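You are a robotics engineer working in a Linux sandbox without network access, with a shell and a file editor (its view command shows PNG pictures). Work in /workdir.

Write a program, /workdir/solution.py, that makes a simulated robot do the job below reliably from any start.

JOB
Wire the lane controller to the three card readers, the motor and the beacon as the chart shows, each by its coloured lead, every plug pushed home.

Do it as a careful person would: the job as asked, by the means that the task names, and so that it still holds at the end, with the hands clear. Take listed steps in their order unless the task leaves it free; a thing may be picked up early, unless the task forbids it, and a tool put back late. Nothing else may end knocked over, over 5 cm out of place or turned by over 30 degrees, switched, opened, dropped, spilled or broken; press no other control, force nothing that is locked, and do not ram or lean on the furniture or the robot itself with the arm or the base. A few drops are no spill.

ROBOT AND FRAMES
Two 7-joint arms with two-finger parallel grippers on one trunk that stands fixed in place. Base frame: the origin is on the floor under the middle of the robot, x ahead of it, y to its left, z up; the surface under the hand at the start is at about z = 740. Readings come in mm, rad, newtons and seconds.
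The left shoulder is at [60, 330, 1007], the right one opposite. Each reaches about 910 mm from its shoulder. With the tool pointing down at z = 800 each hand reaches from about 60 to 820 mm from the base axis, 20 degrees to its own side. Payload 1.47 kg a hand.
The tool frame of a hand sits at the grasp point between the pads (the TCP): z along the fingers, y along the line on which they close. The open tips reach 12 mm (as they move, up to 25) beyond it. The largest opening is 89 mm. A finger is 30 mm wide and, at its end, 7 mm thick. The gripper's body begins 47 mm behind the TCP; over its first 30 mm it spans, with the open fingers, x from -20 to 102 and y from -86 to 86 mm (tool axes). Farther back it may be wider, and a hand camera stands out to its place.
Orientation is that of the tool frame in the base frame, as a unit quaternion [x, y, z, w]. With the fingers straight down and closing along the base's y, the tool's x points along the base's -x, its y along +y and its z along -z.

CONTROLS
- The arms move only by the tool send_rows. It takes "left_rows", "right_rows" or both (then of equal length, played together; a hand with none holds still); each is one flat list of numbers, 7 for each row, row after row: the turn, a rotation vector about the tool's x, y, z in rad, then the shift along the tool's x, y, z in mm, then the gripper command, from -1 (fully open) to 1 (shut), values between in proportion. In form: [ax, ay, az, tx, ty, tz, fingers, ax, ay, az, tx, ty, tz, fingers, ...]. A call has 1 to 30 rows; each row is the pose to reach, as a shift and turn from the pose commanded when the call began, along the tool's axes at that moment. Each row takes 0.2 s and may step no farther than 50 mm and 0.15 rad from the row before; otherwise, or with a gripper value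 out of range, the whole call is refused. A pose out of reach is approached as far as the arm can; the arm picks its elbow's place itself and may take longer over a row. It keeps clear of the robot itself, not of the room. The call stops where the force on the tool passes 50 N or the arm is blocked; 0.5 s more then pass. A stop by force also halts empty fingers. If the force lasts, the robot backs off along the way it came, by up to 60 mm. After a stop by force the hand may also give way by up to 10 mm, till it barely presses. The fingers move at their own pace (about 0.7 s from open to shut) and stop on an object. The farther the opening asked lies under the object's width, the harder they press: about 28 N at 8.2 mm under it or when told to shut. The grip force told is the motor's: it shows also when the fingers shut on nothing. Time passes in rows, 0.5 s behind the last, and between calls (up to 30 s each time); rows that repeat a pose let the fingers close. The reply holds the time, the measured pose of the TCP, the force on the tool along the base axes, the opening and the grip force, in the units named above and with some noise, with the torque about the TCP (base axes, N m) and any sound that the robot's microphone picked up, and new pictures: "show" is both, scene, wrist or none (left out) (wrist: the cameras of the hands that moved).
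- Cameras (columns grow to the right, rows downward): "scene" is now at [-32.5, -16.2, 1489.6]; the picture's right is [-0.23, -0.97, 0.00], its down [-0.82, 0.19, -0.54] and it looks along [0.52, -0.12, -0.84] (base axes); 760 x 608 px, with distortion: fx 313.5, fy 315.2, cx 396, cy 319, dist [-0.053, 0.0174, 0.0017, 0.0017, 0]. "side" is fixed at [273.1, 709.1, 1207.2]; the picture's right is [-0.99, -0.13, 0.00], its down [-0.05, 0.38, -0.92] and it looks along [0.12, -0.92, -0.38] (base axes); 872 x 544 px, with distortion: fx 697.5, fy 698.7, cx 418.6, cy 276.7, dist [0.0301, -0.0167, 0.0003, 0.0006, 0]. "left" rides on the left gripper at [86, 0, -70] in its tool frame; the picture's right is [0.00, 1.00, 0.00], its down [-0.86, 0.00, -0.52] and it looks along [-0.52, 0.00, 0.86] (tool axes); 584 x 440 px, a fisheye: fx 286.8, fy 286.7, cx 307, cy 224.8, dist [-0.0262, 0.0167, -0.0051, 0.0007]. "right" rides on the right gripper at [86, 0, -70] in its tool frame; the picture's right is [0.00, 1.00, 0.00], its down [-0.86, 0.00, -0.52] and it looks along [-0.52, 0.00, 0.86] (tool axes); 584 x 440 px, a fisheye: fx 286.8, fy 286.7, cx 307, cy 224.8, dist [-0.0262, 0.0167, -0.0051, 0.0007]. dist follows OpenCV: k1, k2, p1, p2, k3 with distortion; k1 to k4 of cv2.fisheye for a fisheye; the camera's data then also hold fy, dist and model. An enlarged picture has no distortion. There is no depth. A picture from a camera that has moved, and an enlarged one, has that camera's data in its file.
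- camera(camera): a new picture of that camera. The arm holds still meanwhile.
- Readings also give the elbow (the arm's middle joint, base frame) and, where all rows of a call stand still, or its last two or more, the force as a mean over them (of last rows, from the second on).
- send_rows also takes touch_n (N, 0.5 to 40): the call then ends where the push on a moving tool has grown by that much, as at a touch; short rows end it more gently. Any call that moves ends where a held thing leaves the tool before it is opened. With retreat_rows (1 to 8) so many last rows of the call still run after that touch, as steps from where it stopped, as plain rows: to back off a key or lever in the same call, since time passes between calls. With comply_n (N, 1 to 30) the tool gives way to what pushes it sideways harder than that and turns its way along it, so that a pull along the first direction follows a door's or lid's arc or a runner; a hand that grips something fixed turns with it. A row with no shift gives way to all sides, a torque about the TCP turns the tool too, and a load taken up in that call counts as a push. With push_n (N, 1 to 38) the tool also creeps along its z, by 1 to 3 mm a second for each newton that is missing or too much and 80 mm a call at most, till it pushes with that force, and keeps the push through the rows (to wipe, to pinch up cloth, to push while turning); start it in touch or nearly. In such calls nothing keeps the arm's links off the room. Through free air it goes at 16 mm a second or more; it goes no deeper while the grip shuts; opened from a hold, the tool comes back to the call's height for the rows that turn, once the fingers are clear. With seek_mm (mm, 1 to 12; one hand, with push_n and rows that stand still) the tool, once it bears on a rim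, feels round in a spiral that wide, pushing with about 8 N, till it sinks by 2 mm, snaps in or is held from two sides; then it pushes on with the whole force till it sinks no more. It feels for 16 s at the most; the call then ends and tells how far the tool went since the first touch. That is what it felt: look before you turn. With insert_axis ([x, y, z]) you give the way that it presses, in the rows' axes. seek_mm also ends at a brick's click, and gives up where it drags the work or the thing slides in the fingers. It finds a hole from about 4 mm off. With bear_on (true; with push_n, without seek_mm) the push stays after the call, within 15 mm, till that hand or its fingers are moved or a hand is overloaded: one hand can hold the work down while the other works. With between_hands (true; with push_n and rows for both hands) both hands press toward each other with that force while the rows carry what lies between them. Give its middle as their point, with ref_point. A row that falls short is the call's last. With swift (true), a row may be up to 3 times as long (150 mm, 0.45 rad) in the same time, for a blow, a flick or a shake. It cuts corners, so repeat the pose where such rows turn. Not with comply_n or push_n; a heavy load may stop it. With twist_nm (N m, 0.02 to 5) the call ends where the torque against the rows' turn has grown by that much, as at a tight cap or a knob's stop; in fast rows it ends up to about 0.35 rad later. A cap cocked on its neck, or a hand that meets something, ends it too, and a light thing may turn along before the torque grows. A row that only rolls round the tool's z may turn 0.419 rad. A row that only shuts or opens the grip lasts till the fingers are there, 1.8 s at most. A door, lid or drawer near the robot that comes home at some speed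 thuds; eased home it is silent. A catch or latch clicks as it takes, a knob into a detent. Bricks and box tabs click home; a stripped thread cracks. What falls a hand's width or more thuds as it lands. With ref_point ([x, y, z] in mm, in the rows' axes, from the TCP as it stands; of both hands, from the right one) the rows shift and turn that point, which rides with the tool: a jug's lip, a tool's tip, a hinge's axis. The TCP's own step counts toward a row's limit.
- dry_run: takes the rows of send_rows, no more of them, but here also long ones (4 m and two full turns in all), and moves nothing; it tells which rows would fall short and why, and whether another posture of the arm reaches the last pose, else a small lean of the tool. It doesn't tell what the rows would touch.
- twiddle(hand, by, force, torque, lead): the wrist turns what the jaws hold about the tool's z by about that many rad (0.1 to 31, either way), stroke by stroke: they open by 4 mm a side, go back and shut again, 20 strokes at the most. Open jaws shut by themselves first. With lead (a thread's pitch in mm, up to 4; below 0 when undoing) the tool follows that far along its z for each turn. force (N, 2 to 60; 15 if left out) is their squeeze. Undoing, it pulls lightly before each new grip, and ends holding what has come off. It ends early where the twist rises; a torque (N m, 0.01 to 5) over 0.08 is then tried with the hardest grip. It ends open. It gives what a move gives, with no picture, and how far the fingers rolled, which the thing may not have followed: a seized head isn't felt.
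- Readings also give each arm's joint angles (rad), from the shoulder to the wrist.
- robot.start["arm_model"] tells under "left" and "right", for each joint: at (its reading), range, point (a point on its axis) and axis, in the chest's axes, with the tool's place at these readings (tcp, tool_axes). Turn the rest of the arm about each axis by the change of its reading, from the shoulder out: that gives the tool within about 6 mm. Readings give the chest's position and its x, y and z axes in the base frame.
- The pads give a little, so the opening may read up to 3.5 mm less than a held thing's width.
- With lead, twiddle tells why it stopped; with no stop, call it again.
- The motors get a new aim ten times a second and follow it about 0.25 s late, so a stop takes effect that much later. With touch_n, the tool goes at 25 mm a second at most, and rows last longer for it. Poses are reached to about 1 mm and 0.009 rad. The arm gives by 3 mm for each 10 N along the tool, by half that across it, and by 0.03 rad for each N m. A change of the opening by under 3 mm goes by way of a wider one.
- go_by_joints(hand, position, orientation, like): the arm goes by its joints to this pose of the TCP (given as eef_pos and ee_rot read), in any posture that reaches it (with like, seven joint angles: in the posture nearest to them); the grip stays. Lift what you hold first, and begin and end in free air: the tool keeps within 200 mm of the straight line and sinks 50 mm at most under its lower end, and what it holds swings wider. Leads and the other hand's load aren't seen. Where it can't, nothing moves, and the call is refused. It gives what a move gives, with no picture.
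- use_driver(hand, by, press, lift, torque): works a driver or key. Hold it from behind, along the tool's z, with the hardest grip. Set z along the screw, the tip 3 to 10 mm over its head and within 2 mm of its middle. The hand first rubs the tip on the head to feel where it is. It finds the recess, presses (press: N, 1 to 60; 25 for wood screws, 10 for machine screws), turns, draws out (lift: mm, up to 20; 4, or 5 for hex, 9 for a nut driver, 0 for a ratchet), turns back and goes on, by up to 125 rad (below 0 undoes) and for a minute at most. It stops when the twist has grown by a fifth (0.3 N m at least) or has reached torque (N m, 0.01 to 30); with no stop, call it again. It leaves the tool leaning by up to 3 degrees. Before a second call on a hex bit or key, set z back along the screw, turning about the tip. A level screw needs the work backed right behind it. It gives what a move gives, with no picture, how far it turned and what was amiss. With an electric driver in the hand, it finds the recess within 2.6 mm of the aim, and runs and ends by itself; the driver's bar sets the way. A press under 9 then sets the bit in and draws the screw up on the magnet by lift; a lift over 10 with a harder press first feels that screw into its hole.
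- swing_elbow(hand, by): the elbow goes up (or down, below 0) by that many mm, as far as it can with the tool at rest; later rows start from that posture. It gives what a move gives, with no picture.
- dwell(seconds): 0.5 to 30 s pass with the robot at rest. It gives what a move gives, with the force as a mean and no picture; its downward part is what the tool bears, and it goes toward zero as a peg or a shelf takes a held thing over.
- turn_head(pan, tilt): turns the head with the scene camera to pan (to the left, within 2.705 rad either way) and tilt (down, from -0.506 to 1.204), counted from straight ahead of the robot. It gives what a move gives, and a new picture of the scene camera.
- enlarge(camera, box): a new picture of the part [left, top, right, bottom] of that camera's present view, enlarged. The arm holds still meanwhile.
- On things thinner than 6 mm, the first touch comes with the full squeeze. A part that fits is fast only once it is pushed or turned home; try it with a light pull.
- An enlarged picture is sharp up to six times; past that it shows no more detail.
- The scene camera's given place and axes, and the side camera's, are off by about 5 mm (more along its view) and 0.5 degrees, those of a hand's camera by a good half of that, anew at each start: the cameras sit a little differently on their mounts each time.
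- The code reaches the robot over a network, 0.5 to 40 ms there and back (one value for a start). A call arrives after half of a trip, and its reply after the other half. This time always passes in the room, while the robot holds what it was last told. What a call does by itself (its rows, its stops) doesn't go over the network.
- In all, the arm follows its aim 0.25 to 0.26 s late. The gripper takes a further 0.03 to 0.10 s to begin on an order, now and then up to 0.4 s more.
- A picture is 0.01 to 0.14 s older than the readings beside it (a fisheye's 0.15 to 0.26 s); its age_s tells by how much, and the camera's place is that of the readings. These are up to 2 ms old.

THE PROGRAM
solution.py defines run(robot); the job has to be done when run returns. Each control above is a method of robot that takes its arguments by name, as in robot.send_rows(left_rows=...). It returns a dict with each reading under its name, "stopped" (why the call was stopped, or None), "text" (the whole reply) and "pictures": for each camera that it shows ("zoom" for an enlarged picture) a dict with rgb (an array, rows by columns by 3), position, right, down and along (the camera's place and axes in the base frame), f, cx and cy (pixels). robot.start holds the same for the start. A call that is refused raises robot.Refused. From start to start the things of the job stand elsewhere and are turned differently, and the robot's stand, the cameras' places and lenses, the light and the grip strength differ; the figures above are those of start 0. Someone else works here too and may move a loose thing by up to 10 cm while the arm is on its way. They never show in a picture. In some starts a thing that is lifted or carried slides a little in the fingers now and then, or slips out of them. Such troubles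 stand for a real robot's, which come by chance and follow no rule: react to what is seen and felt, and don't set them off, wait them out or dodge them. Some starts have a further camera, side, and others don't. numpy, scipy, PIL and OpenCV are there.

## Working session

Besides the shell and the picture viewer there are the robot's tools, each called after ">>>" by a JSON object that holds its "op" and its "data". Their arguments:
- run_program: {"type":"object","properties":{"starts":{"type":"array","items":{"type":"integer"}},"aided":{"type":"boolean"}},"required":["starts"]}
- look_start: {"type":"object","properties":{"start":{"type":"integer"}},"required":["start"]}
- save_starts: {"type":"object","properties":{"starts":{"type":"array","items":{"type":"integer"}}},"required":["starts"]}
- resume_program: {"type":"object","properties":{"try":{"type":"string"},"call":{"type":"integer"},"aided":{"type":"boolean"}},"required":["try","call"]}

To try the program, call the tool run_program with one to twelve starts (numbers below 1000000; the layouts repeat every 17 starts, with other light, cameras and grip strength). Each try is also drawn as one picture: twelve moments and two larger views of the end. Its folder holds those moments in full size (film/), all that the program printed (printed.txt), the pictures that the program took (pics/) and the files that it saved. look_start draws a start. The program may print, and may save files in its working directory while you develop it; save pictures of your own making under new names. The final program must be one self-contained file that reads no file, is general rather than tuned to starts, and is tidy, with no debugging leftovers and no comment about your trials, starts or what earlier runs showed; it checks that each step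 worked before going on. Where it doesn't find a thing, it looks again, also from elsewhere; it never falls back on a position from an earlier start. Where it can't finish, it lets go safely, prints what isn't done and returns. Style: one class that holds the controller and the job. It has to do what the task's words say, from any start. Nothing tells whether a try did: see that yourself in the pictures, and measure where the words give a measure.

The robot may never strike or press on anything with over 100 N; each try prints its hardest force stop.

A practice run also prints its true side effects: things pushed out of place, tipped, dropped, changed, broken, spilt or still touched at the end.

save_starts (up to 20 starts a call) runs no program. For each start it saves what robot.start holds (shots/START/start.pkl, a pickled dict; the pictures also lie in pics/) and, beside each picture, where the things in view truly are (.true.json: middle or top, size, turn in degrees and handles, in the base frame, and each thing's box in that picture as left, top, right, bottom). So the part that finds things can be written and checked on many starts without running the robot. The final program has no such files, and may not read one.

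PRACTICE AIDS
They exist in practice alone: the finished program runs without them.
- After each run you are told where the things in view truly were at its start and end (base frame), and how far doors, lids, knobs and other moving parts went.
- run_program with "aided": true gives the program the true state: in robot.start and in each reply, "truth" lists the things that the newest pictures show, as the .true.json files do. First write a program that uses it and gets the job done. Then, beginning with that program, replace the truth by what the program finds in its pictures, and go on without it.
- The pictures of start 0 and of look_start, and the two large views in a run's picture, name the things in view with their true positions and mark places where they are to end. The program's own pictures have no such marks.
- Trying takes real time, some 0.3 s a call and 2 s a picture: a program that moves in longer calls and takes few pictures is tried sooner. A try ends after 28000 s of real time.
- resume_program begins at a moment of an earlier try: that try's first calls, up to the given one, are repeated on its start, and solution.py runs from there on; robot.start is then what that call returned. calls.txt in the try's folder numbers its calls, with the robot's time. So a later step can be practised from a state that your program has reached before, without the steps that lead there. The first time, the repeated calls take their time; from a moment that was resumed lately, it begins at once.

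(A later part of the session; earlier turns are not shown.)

```bash
cd /workdir && cat src/g_job.py src/z_final.py src/z_debug.py
```

```text
    # ---- Taking stock

    def in_sockets(self):
        """Looks which of the plugs that were pushed in are still home. Gives those that are in, home or not."""
        plugs = []
        for colour, sockets in self.wiring.items():
            for socket in filter(lambda socket: socket.pushed, sockets):
                view = self.overview[int(self.side(socket.place) < 0)]
                plug = self.fit_plug([view], colour, self.seat(socket, 3), LYING, (1.5, 0.9))
                out = -self.depth(plug.pose[:3]) - PLUGS[socket.kind].body[0]
                socket.home = min(out, 1.5) if socket.home is None else socket.home
                socket.pushed = plug.fit > 0.4 and out < PLUGS[socket.kind].pin[0]
                socket.wired = socket.pushed and out < socket.home + 1.0
                plug.pose, plug.socket = self.seat(socket, out), socket
                plugs += [plug] * int(socket.pushed)
        return plugs

    def add_loose(self, plugs, views, sides):
        """Adds to some plugs the clearest ones that views of the table show, up to two of each colour."""
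        for colour in self.wiring:
            found = []
            for view, side in zip(views, sides):
                middle = self.around([*self.row_middle[:2], TABLE + 7], [-200], [side], [0])[0]
                if sum(plug.colour == colour for plug in plugs) < 2:
                    found += [(plug, view) for plug in
                              self.find_plugs(view, colour, sheet(middle, *self.row_axes[:2], 460, 700, 1.0))]
            for plug, view in sorted(found, key=lambda sighting: -sighting[0].fit):
                mates = [other for other in plugs if other.colour == colour]
                if len(mates) < 2 and all(apart(plug.pose, mate.pose) > 11 for mate in mates):
                    self.note_leads(view, plug)
                    plugs.append(plug)

    def look_from_above(self, hand, side):
        """A view of one side of the table from a hand."""
        middle = self.around([*self.row_middle[:2], TABLE], [-200], [side], [0])[0]
        self.opening[hand] = FULL_OPENING
        self.approach(hand, np.array([*self.around(middle, [-90], [0], [270])[0], self.row_yaw, 0.5, 0]))
        view = self.look(hand, self.around(middle, [-200, 200], [-330, 330], [0]))
        self.park(hand)
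        return view

    def survey(self):
        """Finds all plugs with the scene camera; looks for missing ones with the hands, and along their leads."""
        self.stand_clear()
        middle, sides = [*self.row_middle[:2], TABLE], (230, -230)
        self.overview = [self.look("scene", self.around(middle, [-370, 50], [side - 290, side + 290], [0]))
                         for side in sides]
        plugs = self.in_sockets()
        self.add_loose(plugs, self.overview, sides)
        for hand in HANDS:
            if len(plugs) < SOCKET_COUNT:
                with suppress(Trouble):
                    self.add_loose(plugs, [self.look_from_above(hand, SIDE[hand] * 280)], [SIDE[hand] * 280])
        found = [plug.colour for plug in plugs]
        return plugs + [self.far_end(plug) for plug in plugs if found.count(plug.colour) == 1]

    # ---- Planning

    def setbacks_at(self, place, radius=12):
        """How many steps have failed at a place."""
        return sum(apart(step.place, place) < radius for step in self.setbacks)

    def grips(self, plug):
        """Yields each socket, hand and lean with which a plug can be wired from where it is."""
        empty = [socket for socket in self.wiring[plug.colour] if not socket.pushed]
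        for socket, hand, lean in product([plug.socket] if plug.socket else empty, HANDS, (0.1, 0.26, 0.42)):
            start, end = (self.hand_at(pose, self.hold_for(plug, lean)) for pose in (plug.pose, self.seat(socket)))
            if self.reaches(hand, end) and self.can_take(hand, start, 2 if plug.socket else 5):
                yield socket, hand, lean

    def plan_wiring(self, plug, mate):
        """The handiest way to wire a plug. A lead's first plug goes back along it, uncrossed, to spare its mate."""
        failed = [step for step in self.setbacks if apart(step.place, plug.pose) < 12]
        left_of_mate = (plug.pose[:3] - mate.pose[:3]) @ plug_axes(plug.pose)[:, 1] > 0
        steps = []
        for socket, hand, lean in self.grips(plug):
            cost = (100 * abs(lean - (0.1 if plug.flanked else 0.25))
                    - 0.02 * SIDE[hand] * (socket.place[1] + plug.pose[1])
                    + sum(100 + 20 * (step.hand == hand) + 20 * (step.socket is socket) for step in failed))
            if not mate.socket:
                way = unit(socket.place - np.mean([other.place for other in self.wiring[plug.colour]], axis=0))
                crossed = (way @ self.row_axes[1] > 0) != left_of_mate
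                cost += 40 * crossed + 40 * (1 + way @ heading(plug.pose[3]))
            steps.append(Record(action=self.wire, plug=plug, place=plug.pose, hand=hand, socket=socket, lean=lean,
                                cost=cost))
        return cheapest(steps)

    def pinches(self, plug, course):
        """Yields the ways to pinch a plug's lead: first where it lies free, near the plug and in line with it."""
        shown = self.sample(self.overview, plug.colour, course[None, :, :3])[0][0] > 0.5
        distances = gaps(course, [plug.pose])
        slacks = distances[0] + TRACE_STEP * np.arange(len(course)) - distances
        styles = [(0.26, 0), (0.55, 0), (0.35, 0.4), (0.35, -0.4), (0.55, 0.75), (0.55, -0.75)]
        options = []
        for index, (lean, skew), about in product(np.flatnonzero(shown[3::2]) * 2 + 3, styles, (np.pi, 0)):
            place, yaw = course[index], course[index, 3] + about
            grip = self.pinch_at(place[:3], yaw + skew, lean)
            crowding = self.pinch_crowding(self.overview, plug.colour, place, grip[3], 24)
            cost = (4 * (index + slacks[index]) + 150 * self.setbacks_at(place, 25) + 100 * (lean + abs(skew))
                    + (crowding >= 5) * (600 + 5 * crowding))
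            if crowding < 80 and self.clears_boxes(grip):
                options.append(Record(cost=cost, index=index, slack=slacks[index], place=place, yaw=yaw, lean=lean,
                                      grip=grip, crowding=crowding))
        for option, hand in product(sorted(options, key=lambda option: option.cost), HANDS):
            if self.can_take(hand, option.grip) and SIDE[hand] * option.grip[1] > -220:
                yield Record(**vars(option), hand=hand)

    def leads_seen(self):
        """For each colour, the places on the table where its lead is seen."""
        points, _, _ = footprint([*self.row_middle[:2], TABLE + 3], self.row_yaw, np.arange(-340, 0, 3.0),
                                 np.arange(-560, 560, 3.0))
        return {colour: points[self.sample(self.overview, colour, points)[0] > 0.5] for colour in self.wiring}

    def plan_landing(self, plug, mate, pinch, clutter, fixed):
        """Where best to draw a pinched lead straight to, so that its plug, following like a trailer, can be taken."""
        rod = (plug.pose[:3] - pinch.place[:3]) * [1, 1, 0]
        rod_yaw, rod_length = np.arctan2(rod[1], rod[0]), np.linalg.norm(rod)
        lengths, angles = np.meshgrid(np.arange(15, 271, 15), np.linspace(-1.75, 1.75, 15))
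        turns = 2 * np.arctan(np.tan(angles / 2) * np.exp(-lengths / rod_length)) - angles
        spots = pinch.place[:3] - (lengths[..., None] + 0.7 * pinch.slack) * heading(rod_yaw - angles)
        places = spots + (rod_length + 0.7 * pinch.slack) * heading(rod_yaw + turns) + 4 * UP
        room = gaps(places, clutter)
        costs = (0.4 * lengths + 30 * np.abs(turns) + 3 * np.maximum(self.depth(places) + 95, 0)
                 + np.maximum(35 + 0.1 * rod_length - room, 0) * 10 + np.maximum(12 - room, 0).cumsum(axis=1) * 3
                 + 500 * (gaps(spots, fixed) < 16).cumsum(axis=1).clip(0, 1))
        allowed = ((gaps(places, [plug.pose]) > 30 + 0.1 * rod_length) & (self.depth(spots) > -300)
                   & (np.abs(self.side(spots)) < self.side(self.sockets[0].place) + 130))
        if mate.socket:
            allowed &= gaps(spots, [mate.pose]) + TRACE_STEP * pinch.index < LEAD_REACH
        rolls = (-1) ** len(self.standing) * np.array([0.95, -0.95]) if plug.standing else [0]
        tows = []
        for at, roll in product(sorted(zip(*np.nonzero(allowed)), key=lambda at: costs[at])[:25], rolls):
            landing = self.unwound(pinch.hand, self.pinch_at(spots[at], pinch.yaw + turns[at], pinch.lean, roll))
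            way = np.linspace(self.unwound(pinch.hand, pinch.grip), landing, 6)
            if (abs(way[-1, 3] - way[0, 3]) < 2.6 and self.can_take(pinch.hand, landing)
                    and all(self.clears_boxes(raised(pose, 20)) for pose in way)):
                laid = Record(**{**vars(plug), "pose": np.array([*places[at], plug.pose[3] + turns[at], 0, 0])})
                enough = any(self.grips(laid))
                tows.append(Record(action=self.tow, plug=plug, place=pinch.place, hand=pinch.hand, socket=None,
                                   pinch=pinch, landing=landing, cost=pinch.cost + costs[at] + 500 * (not enough)))
                if enough:
                    break
        return cheapest(tows)

    def plan_tow(self, plug, mate):
        """The handiest way to tow a plug to where it can be taken; it is rolled over if it stands on its side."""
        course, seen = self.trace(plug, 300), self.leads_seen()
        own = seen.pop(plug.colour)
        begun = [colour for colour in seen if any(socket.pushed for socket in self.wiring[colour])]
        fixed = np.vstack([np.empty((0, 3))] + [seen[colour] for colour in begun])
        tows = []
        for pinch in islice(self.pinches(plug, course), 40):
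            towed = (gaps(own, [plug.pose]) < 22) | (gaps(own, course[:pinch.index + 8]) < 10)
            tows.append(self.plan_landing(plug, mate, pinch, np.vstack([own[~towed], *seen.values()]), fixed))
        return cheapest(tows)

    def drape(self, colour):
        """Where a lead will hang once it is wired: from its sockets down to a point between them."""
        ends = [self.seat(socket, 14)[:3] for socket in self.wiring[colour]]
        tip = np.mean(ends, axis=0) - np.sqrt(max(LEAD_REACH ** 2 - apart(*ends) ** 2, 0)) / 2 * self.row_axes[0]
        return np.vstack([np.linspace(end, tip, 20) for end in ends])

    def rank(self, pair, plugs):
        """When a lead is to be wired, the lower the sooner.

        One that is begun goes first, then those near the boxes. One waits that lies under a loose lead, or
        that would come to hang over a loose plug.
        """
        if any(plug.socket for plug in pair):
            return -400
        others = [plug for plug in plugs if not plug.socket and plug.colour != pair[0].colour]
        rank = 80 * sum(plug.covered for plug in pair) - max(self.depth(plug.pose[:3]) for plug in pair)
        rank += 90 * sum(gaps([plug.pose], self.drape(pair[0].colour))[0] < 25 for plug in others)
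        courses = np.array([self.trace(plug, LEAD_REACH // 2)[:, :3] for plug in pair])
        line = np.linspace(courses[:, :-1], courses[:, 1:], TRACE_STEP, endpoint=False).reshape(1, -1, 3)
        loose = {plug.colour for plug in others}
        hidden = sum((self.sample(self.overview, colour, line)[0] > 0.5).sum() for colour in loose)
        return rank + min(8 * hidden, 100)

    def next_step(self, plugs):
        """The next plug to wire or, if the lead whose turn it is has none that can be taken, to tow."""
        tasks = []
        for colour in self.wiring:
            pair = [plug for plug in plugs if plug.colour == colour]
            failed = [step for step in self.setbacks if step.plug.colour == colour]
            rank = self.rank(pair, plugs) + 15 * len(failed) ** 2 if pair else 0
            tows_failed = sum(step.socket is None for step in failed)
            for plug, mate in permutations(pair, 2):
                if plug.socket and plug.socket.wired:
                    continue
                plug.standing = any(apart(plug.pose, pose) < 12 for pose in self.standing)
                wiring = None if plug.standing else self.plan_wiring(plug, mate)
                if wiring:
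                    tasks.append((rank + wiring.cost + 100 * plug.covered, wiring, plug, mate))
                if not plug.socket:
                    delay = 220 if wiring else 70 + 0.3 * max(self.depth(plug.pose[:3]) + 100, 0)
                    tasks.append((rank + delay + 90 * tows_failed, None, plug, mate))
        tasks.sort(key=lambda task: task[0])
        return next(filter(None, (wiring or self.plan_tow(plug, mate) for _, wiring, plug, mate in tasks)), None)

    # ---- The job

    def prepare(self):
        """Finds and measures the sockets and reads the chart."""
        self.stand_clear()
        self.turn_head(np.array([620, -60, TABLE + 30]))
        self.find_sockets()
        self.turn_head(self.row_middle - 100 * self.row_axes[0])
        self.measure_sockets()
        self.stand_clear()
        self.wiring = self.read_chart()

    def attempt(self, step):
        """Does a step, and leaves its hand empty and clear whether it works or not."""
        try:
            step.action(step)
        except (Trouble, self.robot.Refused) as trouble:
            print(f"Setback: {trouble}.")
            self.setbacks.append(step)
            if self.held and self.reading[f"{step.hand}_width"] > 8:
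                self.put_back()
        finally:
            self.let_go(step.hand)

    def work(self):
        """Does the job, and tells what is left of it."""
        try:
            self.prepare()
            plugs = self.survey()
            for _ in range(MOST_STEPS):
                step = self.next_step(plugs)
                if step is None:
                    break
                self.attempt(step)
                plugs = self.survey()
        except (Trouble, self.robot.Refused) as trouble:
            print(f"Stopped: {trouble}.")
            with suppress(self.robot.Refused):
                self.stand_clear()
        left = [colour for colour, sockets in self.wiring.items() if not all(socket.wired for socket in sockets)]
        if not self.wiring or left:
            print(f"Not done: these leads aren't wired: {', '.join(left or HUES)}.")
        else:
            print("Done: every plug is home.")


def run(robot):
    Wirer(robot).work()


import pickle, time
np.set_printoptions(precision=1,suppress=True,linewidth=220)
LOG=open('log.txt','w',buffering=1)
_print=print
def print(*a,**k):
    _print(*a,file=LOG)
    if str(a[0]).startswith(('Done','Not done','Stopped')): _print(*a)
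def _p(x): return str(np.round(np.array(x,float)*[1,1,1,57.3,57.3,57.3][:len(x)],1))
def _pl(x): return '%s %s fit %.2f%s%s%s'%(x.colour,_p(x.pose),getattr(x,'fit',0),' COV'*int(x.covered),' fl'*int(x.flanked),' IN' if x.socket else '')
def _t(w): return '#%d t%.0f'%(w.n,w.reading['time'])
def _true(w,tag):
    r=w.reading
    if w.held and 'truth' in r:
        g=w.held_pose(); T=[t for t in r['truth'] if t['name']==w.held.colour+' plug']
        if T:
            t=min(T,key=lambda t:np.linalg.norm(t['centre']-g[:3])); print('      TRUE',tag,(t['centre']-g[:3])@plug_axes(g)-[1.5*(w.held.colour not in('red','orange')),0,0],t.get('tilt'))
def _wrap(name,before=None,after=None):
    f=getattr(Wirer,name)
    def g(w,*a,**k):
        if before: before(w,*a,**k)
        r=f(w,*a,**k)
        if after: after(w,r,*a,**k)
        return r
    setattr(Wirer,name,g)
def _survey(w,plugs):
    print(_t(w),'survey wired',''.join(str(int(s.wired)) for s in w.sockets))
    for p in plugs:
        if not(p.socket and p.socket.wired): print('      .',_pl(p))
    d=dict(w.__dict__); d['robot']=None; d['overview']=[]; d['setbacks']=[Record(**{**vars(s),'action':None}) for s in w.setbacks]
    keep=[s.sightings for s in w.sockets]
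    for s in w.sockets: s.sightings=[]
    d['reading']={k:v for k,v in w.reading.items() if k!='pictures'}
    d['lenses']={k:{**v,'rgb':v['rgb'][...,:0]} for k,v in w.lenses.items()}
    d['plugs']=plugs; d['zooms']=w.zoom_ids
    pickle.dump(d,open('state_%03d.pkl'%w.n,'wb'))
    w.clock=time.process_time()
def _step(w,s,plugs):
    if s is None: return
    if s.socket: print(_t(w),'WIRE',_pl(s.plug),'->',[id(x) for x in w.sockets].index(id(s.socket)),s.hand,s.lean)
    else: print(_t(w),'TOW',_pl(s.plug),s.hand,'at',_p(s.place),'grip',_p(s.pinch.grip),'to',_p(s.landing),'crowd',s.pinch.crowding,'cost %.0f'%s.cost,'cpu %.1f'%(time.process_time()-w.clock))
def _fit(w,r,views,colour,guess,doubt,*a):
    if doubt is HELD: print('   held',_p([*((r.pose[:3]-guess[:3])@plug_axes(guess)),*(r.pose[3:]-guess[3:])]),'fit %.2f'%r.fit); _true(w,'carried')
    if doubt is PROPPED: print('   propped fit',_pl(r))
_wrap('survey',after=_survey); _wrap('next_step',after=_step); _wrap('fit_plug',after=_fit)
_wrap('inspect',after=lambda w,r,*a:print('  ',_t(w),'inspected',_pl(r)))
_wrap('lower',after=lambda w,r,h,g:print('  ',_t(w),'lowered miss',_p(w.pose(h)-w.unwound(h,g)),w.reading[h+'_force']))
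_wrap('set_fingers',after=lambda w,r,h,o:o<20 and print('  ',_t(w),'took',r,'asked',o,w.reading[h+'_finger_force']))
_wrap('push',after=lambda w,r,s:print('  ',_t(w),'pushed',_p(w.held_pose()-w.seat(s))))
_wrap('look',after=lambda w,r,c,p:setattr(w,'zoom_ids',getattr(w,'zoom_ids',[])+[(w.n,c)]))
_call=Wirer.call
def call(w,control,**a):
    w.n+=1
    try: r=_call(w,control,**a)
    except Exception as e:
        print('   #%d'%w.n,control,'REFUSED',e); raise
    extra=[l for l in r['text'].split('\n') if l and not l.startswith(('left_','right_','chest','head','time'))]
    with open('moves.txt','a') as f:
        for h in HANDS:
            if h+'_rows' in a or a.get('hand')==h:
                _print('#%d t%.1f'%(w.n,r['time']),control,h,len(a.get(h+'_rows',[]))//7,_p(w.pose(h)),r[h+'_joint angles'],'w',r[h+'_width'],r[h+'_finger_force'],'F',r[h+'_force'],extra,file=f)
    heard=[l for l in extra if l.startswith('heard') or 'out of reach' in l or 'leant' in l]
    if (r['stopped'] or heard) and not (heard==['heard: snap'] and 'seek_mm' in a): print('   !#%d'%w.n,control,(r['stopped'] or '')[:150],heard,[(r[h+'_force'],r[h+'_width']) for h in HANDS if h+'_rows' in a],[l for l in extra if 'first touch' in l])
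    elif 'seek_mm' in a: print('   snap',str(r['stopped'])[:18],[l[-18:] for l in extra if 'first touch' in l])
    return r
def _goal(w,hand,*goals,**a):
    with open('moves.txt','a') as f: _print('   goal',*(_p(g) for g in goals),file=f)
_wrap('move',before=_goal)
Wirer.call=call; Wirer.n=0; Wirer.clock=0
def run(robot):
    w=Wirer(robot)
    w.work()
    L=open('log.txt').read()
    _print('steps',L.count(' WIRE ')+L.count(' TOW '),'tows',L.count(' TOW '),'setbacks',L.count('Setback'),'leant',L.count('leant'),'refused',L.count('REFUSED'))
```

```bash
cd /workdir && cat src/c_look.py src/d_chart.py && cat dev/lg.sh && ls dev runs | head -150
```

```text
    # ---- Looking

    @staticmethod
    def axes_of(picture):
        """A camera's axes, as columns: right, down and along its view."""
        return Rotation.from_matrix(np.transpose([picture[name] for name in ("right", "down", "along")])).as_matrix()

    def view_of(self, camera, picture, mount=None):
        """An enlarged picture with its camera's data, corrected for the way that camera is mounted."""
        mount = self.mounts[camera] if mount is None else mount
        axes = self.axes_of(picture)
        return Record(camera=camera, picture=picture, rgb=picture["rgb"], shares={}, f=picture["f"],
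                      centre=np.array([picture["cx"], picture["cy"]]) - 0.5,
                      place=picture["position"] + axes @ mount[:3],
                      axes=axes @ Rotation.from_rotvec(mount[3:]).as_matrix())

    def look(self, camera, points):
        """Takes an enlarged picture that just holds some points."""
        lens = self.lenses[camera]
        if camera in HANDS:
            place, axes = self.tool(camera)
            place, axes = place + axes @ self.eyes[camera][0], axes @ self.eyes[camera][1]
        else:
            place, axes = lens["position"], self.axes_of(lens)
        local = (np.reshape(points, (-1, 3)) - place) @ axes
        off_axis = np.arccos(unit(local)[:, 2:])
        radius = off_axis if lens.get("model") == "fisheye" else np.tan(off_axis)
        radius = radius * (1 + lens.get("dist", [0])[0] * radius ** 2)
        pixels = [lens["cx"], lens["cy"]] + lens["f"] * radius * unit(local[:, :2] + 1e-9)
        size = np.array(lens["rgb"].shape[1::-1])
        low = np.clip(pixels.min(axis=0), 0, size - 40)
        high = np.clip(pixels.max(axis=0), low + 40, size)
        reply = self.call("enlarge", camera=camera, box=[int(edge) for edge in (*low, *high)])
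        return self.view_of(camera, reply["pictures"]["zoom"])

    def turn_head(self, target):
        """Turns the scene camera toward a point."""
        way = target - self.lenses["scene"]["position"]
        reply = self.call("turn_head", pan=float(np.arctan2(way[1], way[0])),
                          tilt=float(np.arctan2(-way[2], np.hypot(way[0], way[1]))))
        self.lenses["scene"] = reply["pictures"]["scene"]

    @property
    def row_axes(self):
        """The ways into the sockets, along their row to the left, and up, as rows."""
        return np.array([heading(self.row_yaw), heading(self.row_yaw + np.pi / 2), UP])

    def around(self, point, depths, sides, heights):
        """The corners of a block, given in the axes of the socket row from a point."""
        return point + np.array(list(product(depths, sides, heights))) @ self.row_axes

    def depth(self, points):
        """How far points lie beyond the sockets' faces; below zero in front of them."""
        return (points - self.row_middle) @ self.row_axes[0]

    def side(self, points):
        """How far points lie to the left of the middle of the socket row."""
        return (points - self.row_middle) @ self.row_axes[1]

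    # ---- Sockets

    def front(self, view, middle, width, height, grain):
        """The upright plane through a point as seen from the front: its grid and its grey values."""
        grid = sheet(middle, -self.row_axes[1], -UP, width, height, grain)
        return grid, flatten(view, view.rgb.mean(axis=2, dtype=np.float32), grid)

    def find_holes(self, view, middle, width, height):
        """The solid dark spots of a socket's size on an even, light ground near an upright plane."""
        grid, grey = self.front(view, middle, width, height, 0.4)
        grey = cv2.GaussianBlur(grey, (0, 0), 1.0)
        ground = cv2.morphologyEx(grey.astype(np.uint8), cv2.MORPH_CLOSE, np.ones((45, 45), np.uint8))
        spots = []
        for share in (0.7, 0.62, 0.54, 0.46, 0.38):
            for blob in blobs(grey < share * ground, 70, 1700):
                extent = (np.ptp(blob, axis=0) + 1) * grid.grain
                misfit, kind = min((np.abs(np.log(extent / size)).max(), kind) for kind, size in HOLES.items())
                low, high = np.maximum(blob.min(axis=0) - 9, 0), blob.max(axis=0) + 10
                patch = grey[low[1]:high[1], low[0]:high[0]]
                rim = np.concatenate([patch[0], patch[-1], patch[:, 0], patch[:, -1]])
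                dark = np.percentile(grey[blob[:, 1], blob[:, 0]], 30)
                if (misfit < 0.35 and dark < min(0.65 * np.median(rim), 0.8 * np.percentile(rim, 10))
                        and len(blob) > 0.95 * cv2.contourArea(cv2.convexHull(blob))):
                    spots.append((misfit, kind, on_sheet(grid, blob.mean(axis=0))))
        holes = []
        for _, kind, place in sorted(spots, key=lambda spot: spot[0]):
            if all(np.linalg.norm(place - hole.place) > 6 for hole in holes):
                holes.append(Record(kind=kind, place=place, view=view, pixel=project(view, place)))
        return holes

    def line_up(self, holes):
        """Groups the holes that stand in one line into sockets, from left to right."""
        places = np.array([drop(hole.view, hole.place, TABLE + SOCKET_HEIGHT) for hole in holes])
        best = []
        for one, other in combinations(places, 2):
            if abs(one[1] - other[1]) < 100 + abs(one[0] - other[0]):
                continue
            members = np.flatnonzero(np.abs((places - one) @ np.cross(unit(other - one), UP)) < 5)
            sockets = []
            for index in sorted(members, key=lambda member: -places[member, 1]):
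                if not sockets or np.linalg.norm(sockets[-1].place - places[index]) > 30:
                    sockets.append(Record(kind=holes[index].kind, place=places[index], sightings=[],
                                          pushed=False, wired=False, home=None))
                sockets[-1].sightings.append(holes[index])
            best = max(best, sockets, key=len)
        return best

    def find_sockets(self):
        """Finds the row of sockets with the scene camera; looks closer and wider if some are missing."""
        holes = []
        for depths, sides, span in (([650], [350, -70, -490], 250),
                                    ([550, 750], [560, 280, 0, -280, -560], 170),
                                    ([400, 620, 840], [700, 420, 140, -140, -420, -700], 170)):
            for depth, side in product(depths, sides):
                middle = np.array([depth, side, TABLE + SOCKET_HEIGHT])
                if len(depths) > 1:
                    self.turn_head(middle)
                view = self.look("scene", self.around(middle, [-140, 140], [-span, span], [0]))
                holes += self.find_holes(view, middle, 2.6 * span, 440)
            self.sockets = self.line_up(holes)
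            if len(self.sockets) == SOCKET_COUNT:
                self.fit_row()
                return
        raise Trouble(f"{len(self.sockets)} sockets were found instead of {SOCKET_COUNT}")

    def fit_row(self):
        """Notes the middle of the socket row and the way that it faces."""
        places = np.array([socket.place for socket in self.sockets])
        self.row_yaw = -np.arctan(np.polyfit(places[:, 1], places[:, 0], 1)[0])
        self.row_middle = places.mean(axis=0)

    def sight_holes(self, hand, aim, yaw, lean, slope, distance):
        """The holes that a hand's camera sees round a point, from a given direction or one near it that is in reach."""
        for share, turn in product((1, 0.8, 0.65), SIDE[hand] * np.array([0, 0.35, -0.35])):
            pose = np.array([0, 0, 0, self.row_yaw + yaw + turn, share * lean, 0])
            sight = heading(pose[3]) * np.sin(share * slope) - UP * np.cos(share * slope)
            pose[:3] = aim - distance * sight - tool_axes(pose) @ self.eyes[hand][0]
            if self.reaches(hand, pose):
                self.approach(hand, pose)
                return self.find_holes(self.look(hand, self.around(aim, [0], [-125, 125], [-30, 35])), aim, 360, 130)
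        return []

    def note_holes(self, holes):
        """Adds holes to the sightings of the sockets that they match, if the whole row is shifted to suit most."""
        pairs = [(hole, socket, way) for hole, socket in product(holes, self.sockets) if hole.kind == socket.kind
                 and np.linalg.norm(way := drop(hole.view, hole.place, socket.place[2]) - socket.place) < 70]
        agreeing = ([pair for pair in pairs if apart(pair[2], shift) < 14] for _, _, shift in pairs)
        for hole, socket, _ in max(agreeing, key=len, default=[]):
            socket.sightings.append(hole)

    def adjust(self):
        """Fits the cameras' mounts and the sockets, in a nearly straight row, to all sightings together."""
        cameras = list(self.mounts)
        doubt = np.ravel([[5, 5, 8, 0.009, 0.009, 0.009]] + [[2.5, 2.5, 4, 0.005, 0.005, 0.005]] * 2)
        sightings = [(index, hole) for index, socket in enumerate(self.sockets) for hole in socket.sightings]
        views = {id(hole.view): hole.view for _, hole in sightings}
        rough = np.ravel([socket.place for socket in self.sockets])

        def misses(values):
            mounts, places = dict(zip(cameras, values[:18].reshape(3, 6))), values[18:].reshape(-1, 3)
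            moved = {key: self.view_of(view.camera, view.picture, mounts[view.camera]) for key, view in views.items()}
            pixels = [project(moved[id(hole.view)], places[index]) - hole.pixel for index, hole in sightings]
            kinks = np.diff(np.diff(places[:, ::2], axis=0) / np.diff(places[:, 1:2], axis=0), axis=0)
            return np.concatenate([np.ravel(pixels) / 0.4, values[:18] / doubt, np.ravel(kinks) / 0.01,
                                   places[:, 2] - TABLE - SOCKET_HEIGHT])

        fit = least_squares(misses, np.concatenate([np.zeros(18), rough]), loss="soft_l1", f_scale=2.0, x_scale="jac")
        self.mounts = dict(zip(cameras, fit.x[:18].reshape(3, 6)))
        for socket, place in zip(self.sockets, fit.x[18:].reshape(-1, 3)):
            socket.place = place
        self.fit_row()

    def measure_sockets(self):
        """Measures the sockets with both hands' cameras, which calibrates all three cameras as well."""
        for farther in (1, 1.2, 1.4):
            holes = []
            for hand in HANDS:
                row = [socket.place for socket in self.sockets[::SIDE[hand]]]
                outer, inner = (row[0] + row[2]) / 2, row[4]
                for aim, yaw, lean, slope, distance in (
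                        (outer, 0.3, 0.55, 0.62, 230), (outer, -0.45, 0.85, 0.85, 235), (inner, -0.75, 0.5, 0.58, 200),
                        (inner, -0.1, 0.85, 0.8, 230), (inner, 0.35, 0.5, 0.55, 190)):
                    with suppress(Trouble):
                        holes += self.sight_holes(hand, aim, SIDE[hand] * yaw, lean, slope, distance * farther)
            self.note_holes(holes)
            self.adjust()
            seen = sum(any(hole.view.camera in HANDS for hole in socket.sightings) for socket in self.sockets)
            if seen == SOCKET_COUNT:
                break
        if seen < SOCKET_COUNT / 2:
            raise Trouble("the hands' cameras saw too few of the sockets")
    # ---- The chart

    def labels_of(self, socket):
        """The lettering on the plate above a socket, from each picture that shows the socket."""
        views = [self.view_of(hole.view.camera, hole.view.picture) for hole in socket.sightings]
        return [lettering(-self.front(view, socket.place + 19 * UP, 54, 17, 0.25)[1]) for view in views]

    def chart_ends(self, view):
        """For each colour, the lettering at the two ends of its line on the chart."""
        lines = {}
        for colour, share in colours(view.rgb).items():
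            line = max(blobs(share > 0.5), key=lambda blob: np.ptp(blob[:, 0]), default=None)
            if line is None or np.ptp(line[:, 0]) < 80:
                return {}
            across = line[:, 0]
            lines[colour] = [line[across < across.min() + 5].mean(axis=0), line[across > across.max() - 5].mean(axis=0)]
        order = sorted(lines, key=lambda colour: lines[colour][0][1])
        warp, _ = cv2.findHomography(np.reshape([lines[colour] for colour in order], (-1, 2)),
                                     np.array([[x, 30.0 + 60 * row] for row in range(len(order)) for x in (110, 350)]))
        chart = cv2.warpPerspective(view.rgb.min(axis=2), warp, (510, 60 * len(order)))
        return {colour: [lettering(row[:, :104]), lettering(row[:, 356:])]
                for colour, row in zip(order, np.split(chart, len(order)))}

    def match_chart(self, view):
        """The two sockets of each lead, by the likeness of the chart's lettering to that on their plates."""
        ends = self.chart_ends(view)
        if not ends:
            return None
        labels = [self.labels_of(socket) for socket in self.sockets]
        likeness = np.array([[max(alike(word, label) for label in seen) for seen in labels]
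                             for pair in ends.values() for word in pair])
        rows, chosen = linear_sum_assignment(-likeness)
        pairs = {colour: [self.sockets[index] for index in pair] for colour, pair in zip(ends, chosen.reshape(-1, 2))}
        if likeness[rows, chosen].mean() > 0.55 and all(one.kind == other.kind for one, other in pairs.values()):
            return pairs
        return None

    def read_chart(self):
        """Reads the chart behind the sockets; looks wider, and with the head turned to it, if that fails."""
        for shift, span in ((0, 280), (0, 380), (180, 330), (-180, 330)):
            middle = self.around(self.row_middle, [190], [shift], [170])[0]
            if span > 300:
                self.turn_head(middle)
            pairs = self.match_chart(self.look("scene", self.around(middle, [-60, 60], [-span, span], [-140, 140])))
            if pairs:
                return pairs
        raise Trouble("the chart couldn't be read")

#!/bin/bash
# compact log
grep -v '^      \. \|propped fit\|^   held \|TRUE carried\|^   snap\| pushed \| survey ' runs/$1/log.txt | sed -E 's/ +/ /g; s/\[ /[/g; s/([0-9]{2})\.[0-9]*/\1/g; s/ 0\. 0\. \]/]/; s/: the force on the tool changed by as much as was asked.*as th/ touch/; s/t[0-9]+ //' | cut -c1-170
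dev:
base.py
cam.py
ends.py
k1.py
k2.py
kin.py
lg.sh
lib0.py
links.py
log.sh
off.py
outs.py
s1.py
sheet.py
steps.py
t_dir.py
t_flip.py
t_held.py
t_match.py
t_pin.py
t_plan.py
t_plugs.py
t_repush.py
t_sight.py
t_sight2.py
t_sock.py
t_top.py
t_tows.py
t_trace.py
t_views.py
t_wired.py

runs:
002_start0
003_start0
004_start0
005_start0
006_start0
008_start1
008_start2
009_start3
009_start4
009_start5
009_start6
010_start3
011_start3
012_start3
012_start5
012_start7
012_start8
013_start13
014_start13
014_start5
015_start13
016_start0
016_start10
016_start8
016_start9
017_start17
017_start25
017_start26
017_start27
018_start18
018_start19
018_start21
018_start22
018_start23
018_start28
018_start29
019_start20
019_start24
019_start30
019_start31
019_start32
019_start33
019_start35
019_start39
020_start39
021_start39
022_start1003
022_start1004
022_start1005
022_start1006
022_start1007
022_start1008
022_start1009
022_start1010
022_start1011
023_start1012
023_start1013
023_start1014
023_start1015
023_start1016
023_start1017
023_start1018
023_start1019
023_start1020
023_start1021
024_start1016
025_start1015
025_start1016
026_start1015
026_start1016
027_start1022
027_start1023
027_start1024
027_start1025
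027_start1026
027_start1030
027_start1033
027_start1036
027_start1037
027_start1047
027_start1050
027_start1067
```

```bash
cd /workdir && cat dev/steps.py; cat dev/off.py; cat dev/t_plan.py; cat dev/t_tows.py
```

```text
"""python3 dev/steps.py RUN [first last] : top views of each survey with the step taken"""
import sys; sys.path.insert(0,'dev')
from off import *
import re
def load(run):
    calls=[l.split() for l in open(f'runs/{run}/calls.txt') if l[0].isdigit()]
    pics=sorted(glob.glob(f'runs/{run}/pics/*_zoom.png'))
    out=[]
    for f in sorted(glob.glob(f'runs/{run}/state_*.pkl')):
        k=int(f[-7:-4]); w=st(run,k)
        sc=[i for i,(n,c) in enumerate(w.zooms) if c=='scene'][-2:]
        out.append((k,w,[pics[i] for i in sc]))
    return out
def zoom(run,n):
    w=st(run,int(sorted(glob.glob(f'runs/{run}/state_*.pkl'))[-1][-7:-4]))
    pics=sorted(glob.glob(f'runs/{run}/pics/*_zoom.png'))
    return [(c,pics[i]) for i,(m,c) in enumerate(w.zooms) if m==n][0]
def top(w,views,g=1.6,W=1000,H=400):
    mid=np.array([*w.row_middle[:2],743.])-160*w.row_axes[0]
    grid=S.sheet(mid,-w.row_axes[1],-w.row_axes[0],W,H,g)
    a,b=[S.flatten(v,v.rgb,grid) for v in views]
    im=np.where(cv2.erode(a.any(2).astype(np.uint8),np.ones((3,3)))[...,None]>0,a,b)
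    inv=np.linalg.pinv(grid.frame[:,:2])
    return np.ascontiguousarray(im),lambda p:((np.array(p)[...,:3]-grid.frame[:,2])@inv.T)
def vec(s): return np.array([float(x) for x in s.split()])*[1,1,1,1/57.3,1/57.3,1/57.3][:len(s.split())]
def fingers(im,px,g,c):
    for sg in (1,-1):
        P=g[:3]+np.array([[x,sg*y,24.5] for x,y in ((-15,12),(15,12),(15,19),(-15,19))])@S.tool_axes(g).T
        cv2.polylines(im,[np.round(px(P)).astype(np.int32)],True,c,1,cv2.LINE_AA)
if __name__=='__main__':
    run=sys.argv[1]; L=open(f'runs/{run}/log.txt').read().split('\n'); ims=[]
    all_=load(run)
    idx=[int(x) for x in sys.argv[2].split(',')] if len(sys.argv)>2 and ',' in sys.argv[2] else range(int(sys.argv[2]),int(sys.argv[3])) if len(sys.argv)>3 else range(len(all_))
    for i in idx:
        if i>=len(all_): break
        k,w,pp=all_[i]; views=[w.view_of('scene',pic(p)) for p in pp]
        im,px=top(w,views); I=lambda p:tuple(np.round(px(p)).astype(int))
        for p in w.plugs:
            if not p.socket: cv2.line(im,I(p.pose),I(p.pose[:3]+30*S.heading(p.pose[3])),(0,0,0),1,cv2.LINE_AA)
        for l in L:
            if l.startswith(f'#{k} ') and (' TOW ' in l or ' WIRE ' in l):
                V=[vec(s) for s in re.findall(r'\[([^\]]*)\]',l)]
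                cv2.circle(im,I(V[0]),13,(255,0,255),1,cv2.LINE_AA)
                if ' TOW ' in l:
                    fingers(im,px,V[2],(255,0,255)); fingers(im,px,V[3],(0,255,255)); cv2.arrowedLine(im,I(V[2]),I(V[3]),(0,255,255),1,cv2.LINE_AA)
        cv2.putText(im,f'{i} #{k}',(5,240),0,0.6,(255,0,255),1); ims.append(im)
    save([ims[i:i+3] for i in range(0,len(ims),3)])
import sys,json,pickle,glob,numpy as np,cv2
sys.path.insert(0,'/workdir')
from PIL import Image
import solution as S
np.set_printoptions(precision=2,suppress=True,linewidth=200)
def pic(png):
    p=json.load(open(png[:-4]+'.json')); p['rgb']=np.array(Image.open(png).convert('RGB')); p['position']=np.array(p['position']); return p
class Fake:
    def __init__(s,n): s.start=pickle.load(open(f'/workdir/shots/{n if n<37 else n%17}/start.pkl','rb'))
def wirer(n=0): return S.Wirer(Fake(n))
def state(run):
    w=S.Wirer.__new__(S.Wirer); w.__dict__=pickle.load(open(run+'/state.pkl','rb')); return w
def truth(n):
    T=json.load(open(f'/workdir/shots/{n%17}/pics/000_scene.true.json'))['things']
    o=[]
    for t in T:
        if 'plug' in t['name']:
            y=np.radians(t['yaw']+90); o.append((t['name'].split()[0],np.array(t['centre'])-1.5*S.heading(y),y))
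    return o
def st(run,k=None):
    f=sorted(glob.glob(f'/workdir/runs/{run}/state_*.pkl'))[0] if k is None else f'/workdir/runs/{run}/state_{k:03d}.pkl'
    w=S.Wirer.__new__(S.Wirer); w.__dict__=pickle.load(open(f,'rb')); w.parts={k:S.plug_parts(k) for k in S.PLUGS}; w.run_=run; return w
def vw(w,cam,k): return w.view_of(cam,pic(f'/workdir/runs/{w.run_}/pics/{k:03d}_zoom.png'))
def overlay(w,v,kind,pose,size=420,span=34,mask=None):
    c=S.project(v,pose[:3]); r=span*v.f/((pose[:3]-v.place)@v.axes[:,2]); s=size/2/r
    M=np.array([[s,0,size/2-s*c[0]],[0,s,size/2-s*c[1]]])
    src=v.rgb if mask is None else np.dstack([(S.colours(v.rgb)[mask]*200).astype(np.uint8)]*3)
    im=cv2.warpAffine(src,M,(size,size),flags=cv2.INTER_CUBIC)
    for part in w.parts[kind]:
        P=S.project(v,pose[:3]+part@S.plug_axes(pose).T)@M[:,:2].T+M[:,2]
        cv2.polylines(im,[cv2.convexHull((P*16).astype(np.int32))],True,(255,0,255),1,cv2.LINE_AA,4)
    return im
def save(rows): 
    W=max(sum(i.shape[1] for i in r) for r in rows)
    Image.fromarray(np.vstack([np.pad(np.hstack(r),((0,0),(0,W-sum(i.shape[1] for i in r)),(0,0))) for r in rows])).save('/workdir/v/t.png')
import sys; sys.path.insert(0,'dev')
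from steps import *
import time
def draw(w,views,plugs,step,label=''):
    im,px=top(w,views); I=lambda p:tuple(np.round(px(p)).astype(int))
    for p in plugs:
        if not p.socket: cv2.line(im,I(p.pose),I(p.pose[:3]+30*S.heading(p.pose[3])),(255,0,0) if p.covered else (0,0,255) if p.flanked else (0,0,0),1+int(p.covered),cv2.LINE_AA)
    if step is not None:
        cv2.circle(im,I(step.plug.pose),13,(255,0,255),1,cv2.LINE_AA)
        if step.socket is None:
            fingers(im,px,step.pinch.grip,(255,0,255)); fingers(im,px,step.landing,(0,255,255))
            cv2.arrowedLine(im,I(step.pinch.grip),I(step.landing),(0,255,255),1,cv2.LINE_AA)
        else: cv2.line(im,I(step.plug.pose),I(step.socket.place),(255,0,255),1,cv2.LINE_AA)
    cv2.putText(im,label,(5,240),0,0.6,(255,0,255),1)
    return im
if __name__=='__main__':
  ims=[]
  for a in sys.argv[1:]:
    run,idx=a.split(':'); all_=load(run)
    for i in idx.split(','):
        force=i[-1]=='t'; k,w,pp=all_[int(i.rstrip('t'))]
        w.overview=views=[w.view_of('scene',pic(p)) for p in pp]; w.setbacks=[]
        for s in w.sockets: s.home=None
        t=time.time(); plugs=w.in_sockets(); w.add_loose(plugs,views,(230,-230)); t1=time.time()
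        step=w.next_step(plugs)
        while force and step and step.socket and len(w.setbacks)<6: w.setbacks.append(step); step=w.next_step(plugs)
        print(run,i,k,len(plugs),'%.1f %.1f'%(t1-t,time.time()-t1),step and (step.plug.colour,step.hand,getattr(step,'lean','tow'),int(step.cost)))
        ims.append(draw(w,views,plugs,step,f'{run} {i}'))
  save([ims[i:i+3] for i in range(0,len(ims),3)])
import sys; sys.path.insert(0,'dev')
from t_plan import *
from itertools import permutations
ims=[]
for a in sys.argv[1:]:
    run,idx,colour=a.split(':'); all_=load(run)
    for i in idx.split(','):
        k,w,pp=all_[int(i)]
        w.overview=views=[w.view_of('scene',pic(p)) for p in pp]; w.setbacks=[]
        plugs=w.in_sockets(); w.add_loose(plugs,views,(230,-230))
        for plug,mate in permutations([p for p in plugs if p.colour==colour],2):
            if plug.socket: continue
            plug.standing=False
            course=w.trace(plug,300); pins=list(w.pinches(plug,course)); step=w.plan_tow(plug,mate)
            print(run,i,plug.pose[:2],'pinches',sorted({p.index for p in pins}),step and int(step.cost))
            im=draw(w,views,plugs,step,f'{run} {i}'); _,px=top(w,views)
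            for c in course: cv2.circle(im,tuple(np.round(px(c)).astype(int)),1,(0,0,0),-1)
            ims.append(im)
save([ims[i:i+3] for i in range(0,len(ims),3)])
```

```bash
cd /workdir && dev/lg.sh 027_start1026 | head -90
```

```text
#52 WIRE yellow [640 163 747 253] fit 0.96 -> 1 left 0.1
 #57 inspected yellow [641 164 747 252] fit 0.91
 #60 lowered miss [0.4 -0.1 0.1 -0.1 0. -0.1] [0.6, 0.2, -0.2]
 #61 took 16 asked 0 22
#74 TOW yellow [680 152 747 264] fit 0.94 left at [643 402 743 568] grip [648 404 768 748 14 0. ] to [586 384 768 31 14 0. ] crowd 0 cost 589 cpu 2.9
 #80 lowered miss [-0.3 -0.4 -0. -0.3 -0.1 -0. ] [0.7, -0.2, 0.6]
 #81 took 2.7 asked 0 22
#89 TOW yellow [681 153 747 275] fit 0.94 left at [672 212 743 469] grip [670 213 769 692 31 0. ] to [570 179 769 6.6 31 0. ] crowd 0 cost 274 cpu 3.1
 #95 lowered miss [-0.2 0.2 0.6 0.3 -0. 0.1] [-0.3, -0.4, 0.3]
 #96 took 2.3 asked 0 23
#104 WIRE yellow [626 158 747 322] fit 0.94 -> 3 left 0.26
 #109 inspected yellow [625 158 747 323] fit 0.84
 #112 lowered miss [0.3 0.1 -0.1 -0.1 -0.1 0. ] [-0.5, 0.6, -0.7]
 #113 took 14 asked 0 23
Setback: a yellow plug stands on its narrow side.
#119 TOW yellow [627 155 747 312] fit 0.90 left at [558 264 743 464] grip [560 263 769 507 31 0. ] to [409 324 774 124 31 -54] crowd 1 cost 444 cpu 1.7
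 #125 lowered miss [-0.4 -0.2 0.6 0.2 -0. 0.1] [0.0, -0.5, -0.5]
 #126 took 3.1 asked 0 23
#134 WIRE yellow [525 255 747 328] fit 0.86 -> 3 left 0.26
 #139 inspected yellow [524 255 747 326] fit 0.86
 #142 lowered miss [0.9 -0.4 -0.3 0.1 -0.3 0.1] [-0.8, 0.2, -0.1]
 #143 took 14 asked 0 23
Setback: a yellow plug stands on its narrow side.
#149 TOW yellow [525 249 747 314 0. 0.] fit 0.79 fl left at [493 284 743 498] grip [497 281 768 678 14 0. ] to [482 331 772 -41 14 -54] crowd 0 cost 56 cpu 2.3
 #155 lowered miss [-0.1 -0.2 -0.3 -0.1 -0. -0.4] [0.5, 0.5, 0.4]
 #156 took 3.6 asked 0 20
#164 WIRE yellow [310 398 747 26] fit 0.73 fl -> 3 right 0.42
 #165 go_by_joints REFUSED it found no way there; nothing moved
 #167 go_by_joints REFUSED it found no way there; nothing moved
 #170 go_by_joints REFUSED it found no way there; nothing moved
 !#171 send_rows ['right hand out of reach, approached as far as the arm can: row 3 (row 3: the arm would meet the other arm; short by 10 mm and 0.0 rad)'] [([-0.1, 0.5, 
 !#172 send_rows ['right hand out of reach, approached as far as the arm can: row 1 (row 1: the arm would meet the other arm; short by 31 mm and 0.017 rad)'] [([0.6, 0.2,
Setback: the right hand fell short.
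 !#174 send_rows ['right hand out of reach, approached as far as the arm can: row 1 (row 1: the arm would meet the other arm; short by 12 mm and 0.0 rad)'] [([-0.1, 0.1, 
#177 WIRE yellow [316 387 747 218] fit 0.81 COV fl -> 3 left 0.1
Setback: a yellow plug isn't where it was seen.
#186 TOW yellow [317 387 747 218] fit 0.81 COV fl left at [390 422 743 356] grip [385 423 768 536 14 0. ] to [427 443 768 176 14 0. ] crowd 0 cost 92 cpu 2.4
 #192 lowered miss [0.4 -0.4 0.4 -0. -0.1 -0. ] [0.0, -0.3, 0.3]
 #193 took 3.1 asked 0 22
#201 TOW yellow [317 380 747 220] fit 0.75 COV fl left at [390 417 743 359] grip [396 417 768 359 14 0. ] to [451 445 768 -0.5 14 0. ] crowd 0 cost 94 cpu 2.0
Setback: the yellow lead doesn't lie free where it was to be pinched.
#210 WIRE red [531 -132 747 85] fit 0.90 fl -> 9 right 0.1
 #215 inspected red [531 -133 747 86] fit 0.90 fl
 #218 lowered miss [-0.2 0.2 0.7 0.1 -0.1 -0.1] [0.3, 0.8, 0.3]
 #219 took 14 asked 15 0.2
 #220 took 14 asked 0 23
#233 WIRE red [491 -130 747 82] fit 0.90 -> 6 right 0.26
 #238 inspected red [491 -132 747 83] fit 0.91
 #241 lowered miss [1. 0.6 0.8 -0.3 -0.1 -0.1] [0.1, 0.2, -0.3]
 #242 took 13 asked 0 23
#255 WIRE orange [628 5.6 747 71] fit 0.96 -> 8 right 0.26
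 #260 inspected orange [629 3.8 747 71] fit 0.84 fl
 #263 lowered miss [0.4 0.7 0.2 -0. -0.1 0.3] [0.5, 0.2, -0.4]
 #264 took 15 asked 15 0.0
 #265 took 14 asked 0 22
#277 WIRE orange [589 -9.4 747 50] fit 0.89 -> 7 right 0.26
 #282 inspected orange [589 -10 747 50] fit 0.88
 #285 lowered miss [-0.4 0.2 -0.1 0.3 -0. 0.2] [0.1, -0.5, 0.4]
 #286 took 13 asked 0 22
#298 WIRE yellow [317 380 747 220] fit 0.76 COV fl -> 3 left 0.1
Setback: a yellow plug isn't where it was seen.
#307 WIRE blue [550 122 747 274] fit 0.92 fl -> 0 left 0.1
 #312 inspected blue [550 122 747 274] fit 0.92 fl
 #315 lowered miss [0.4 -0.5 0.8 -0.4 0.2 -0.1] [0.6, -1.6, 3.6]
 #316 took 17 asked 17 0.3
 #317 took 16 asked 0 23
#330 WIRE blue [540 204 747 267] fit 0.93 -> 5 left 0.26
 #335 inspected blue [540 206 747 266] fit 0.92
 #338 lowered miss [-0.1 -0.1 0.6 0.3 0.1 -0.2] [0.5, 0.3, -0.3]
 #339 took 16 asked 0 22
#352 WIRE green [465 191 747 298] fit 0.91 fl -> 2 left 0.1
 #357 inspected green [464 192 747 298] fit 0.86
 #360 lowered miss [0.9 0.4 0.3 -0. -0.1 -0.1] [1.0, 0.5, -0.2]
 #361 took 15 asked 0 22
#373 WIRE green [426 158 747 260] fit 0.89 -> 4 left 0.26
 #378 inspected green [426 159 747 259] fit 0.91
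 #381 lowered miss [-0. 0. 0.8 0.5 -0. -0. ] [0.4, -0.2, 0.8]
 #382 took 16 asked 0 22
#395 WIRE yellow [317 381 747 214] fit 0.79 -> 3 left 0.26
Setback: a yellow plug isn't where it was seen.
#404 TOW yellow [317 381 747 215] fit 0.78 left at [356 409 743 395 ] grip [352 406 768 575 14 0. ] to [431 496 768 -131 14 0. ] crowd 0 cost 93 cpu 1.2
Setback: the yellow lead doesn't lie free where it was to be pinched.
#413 TOW yellow [317 381 747 215] fit 0.79 left at [426 413 743 353] grip [421 414 768 533 14 0. ] to [468 427 768 173 14 0. ] crowd 0 cost 127 cpu 1.0
Setback: the yellow lead doesn't lie free where it was to be pinched.
#422 WIRE yellow [317 381 747 215] fit 0.79 -> 3 left 0.26
Setback: a yellow plug isn't where it was seen.
#431 TOW yellow [317 381 747 215] fit 0.78 left at [459 399 743 330] grip [454 401 768 510 14 0. ] to [508 408 768 150 14 0. ] crowd 0 cost 179 cpu 1.1
 #437 lowered miss [0.3 0.3 0.2 -0.1 0.2 0.4] [0.1, 0.2, 0.2]
 #438 took 2.7 asked 0 23
#446 WIRE yellow [315 361 747 218] fit 0.82 -> 3 left 0.26
```

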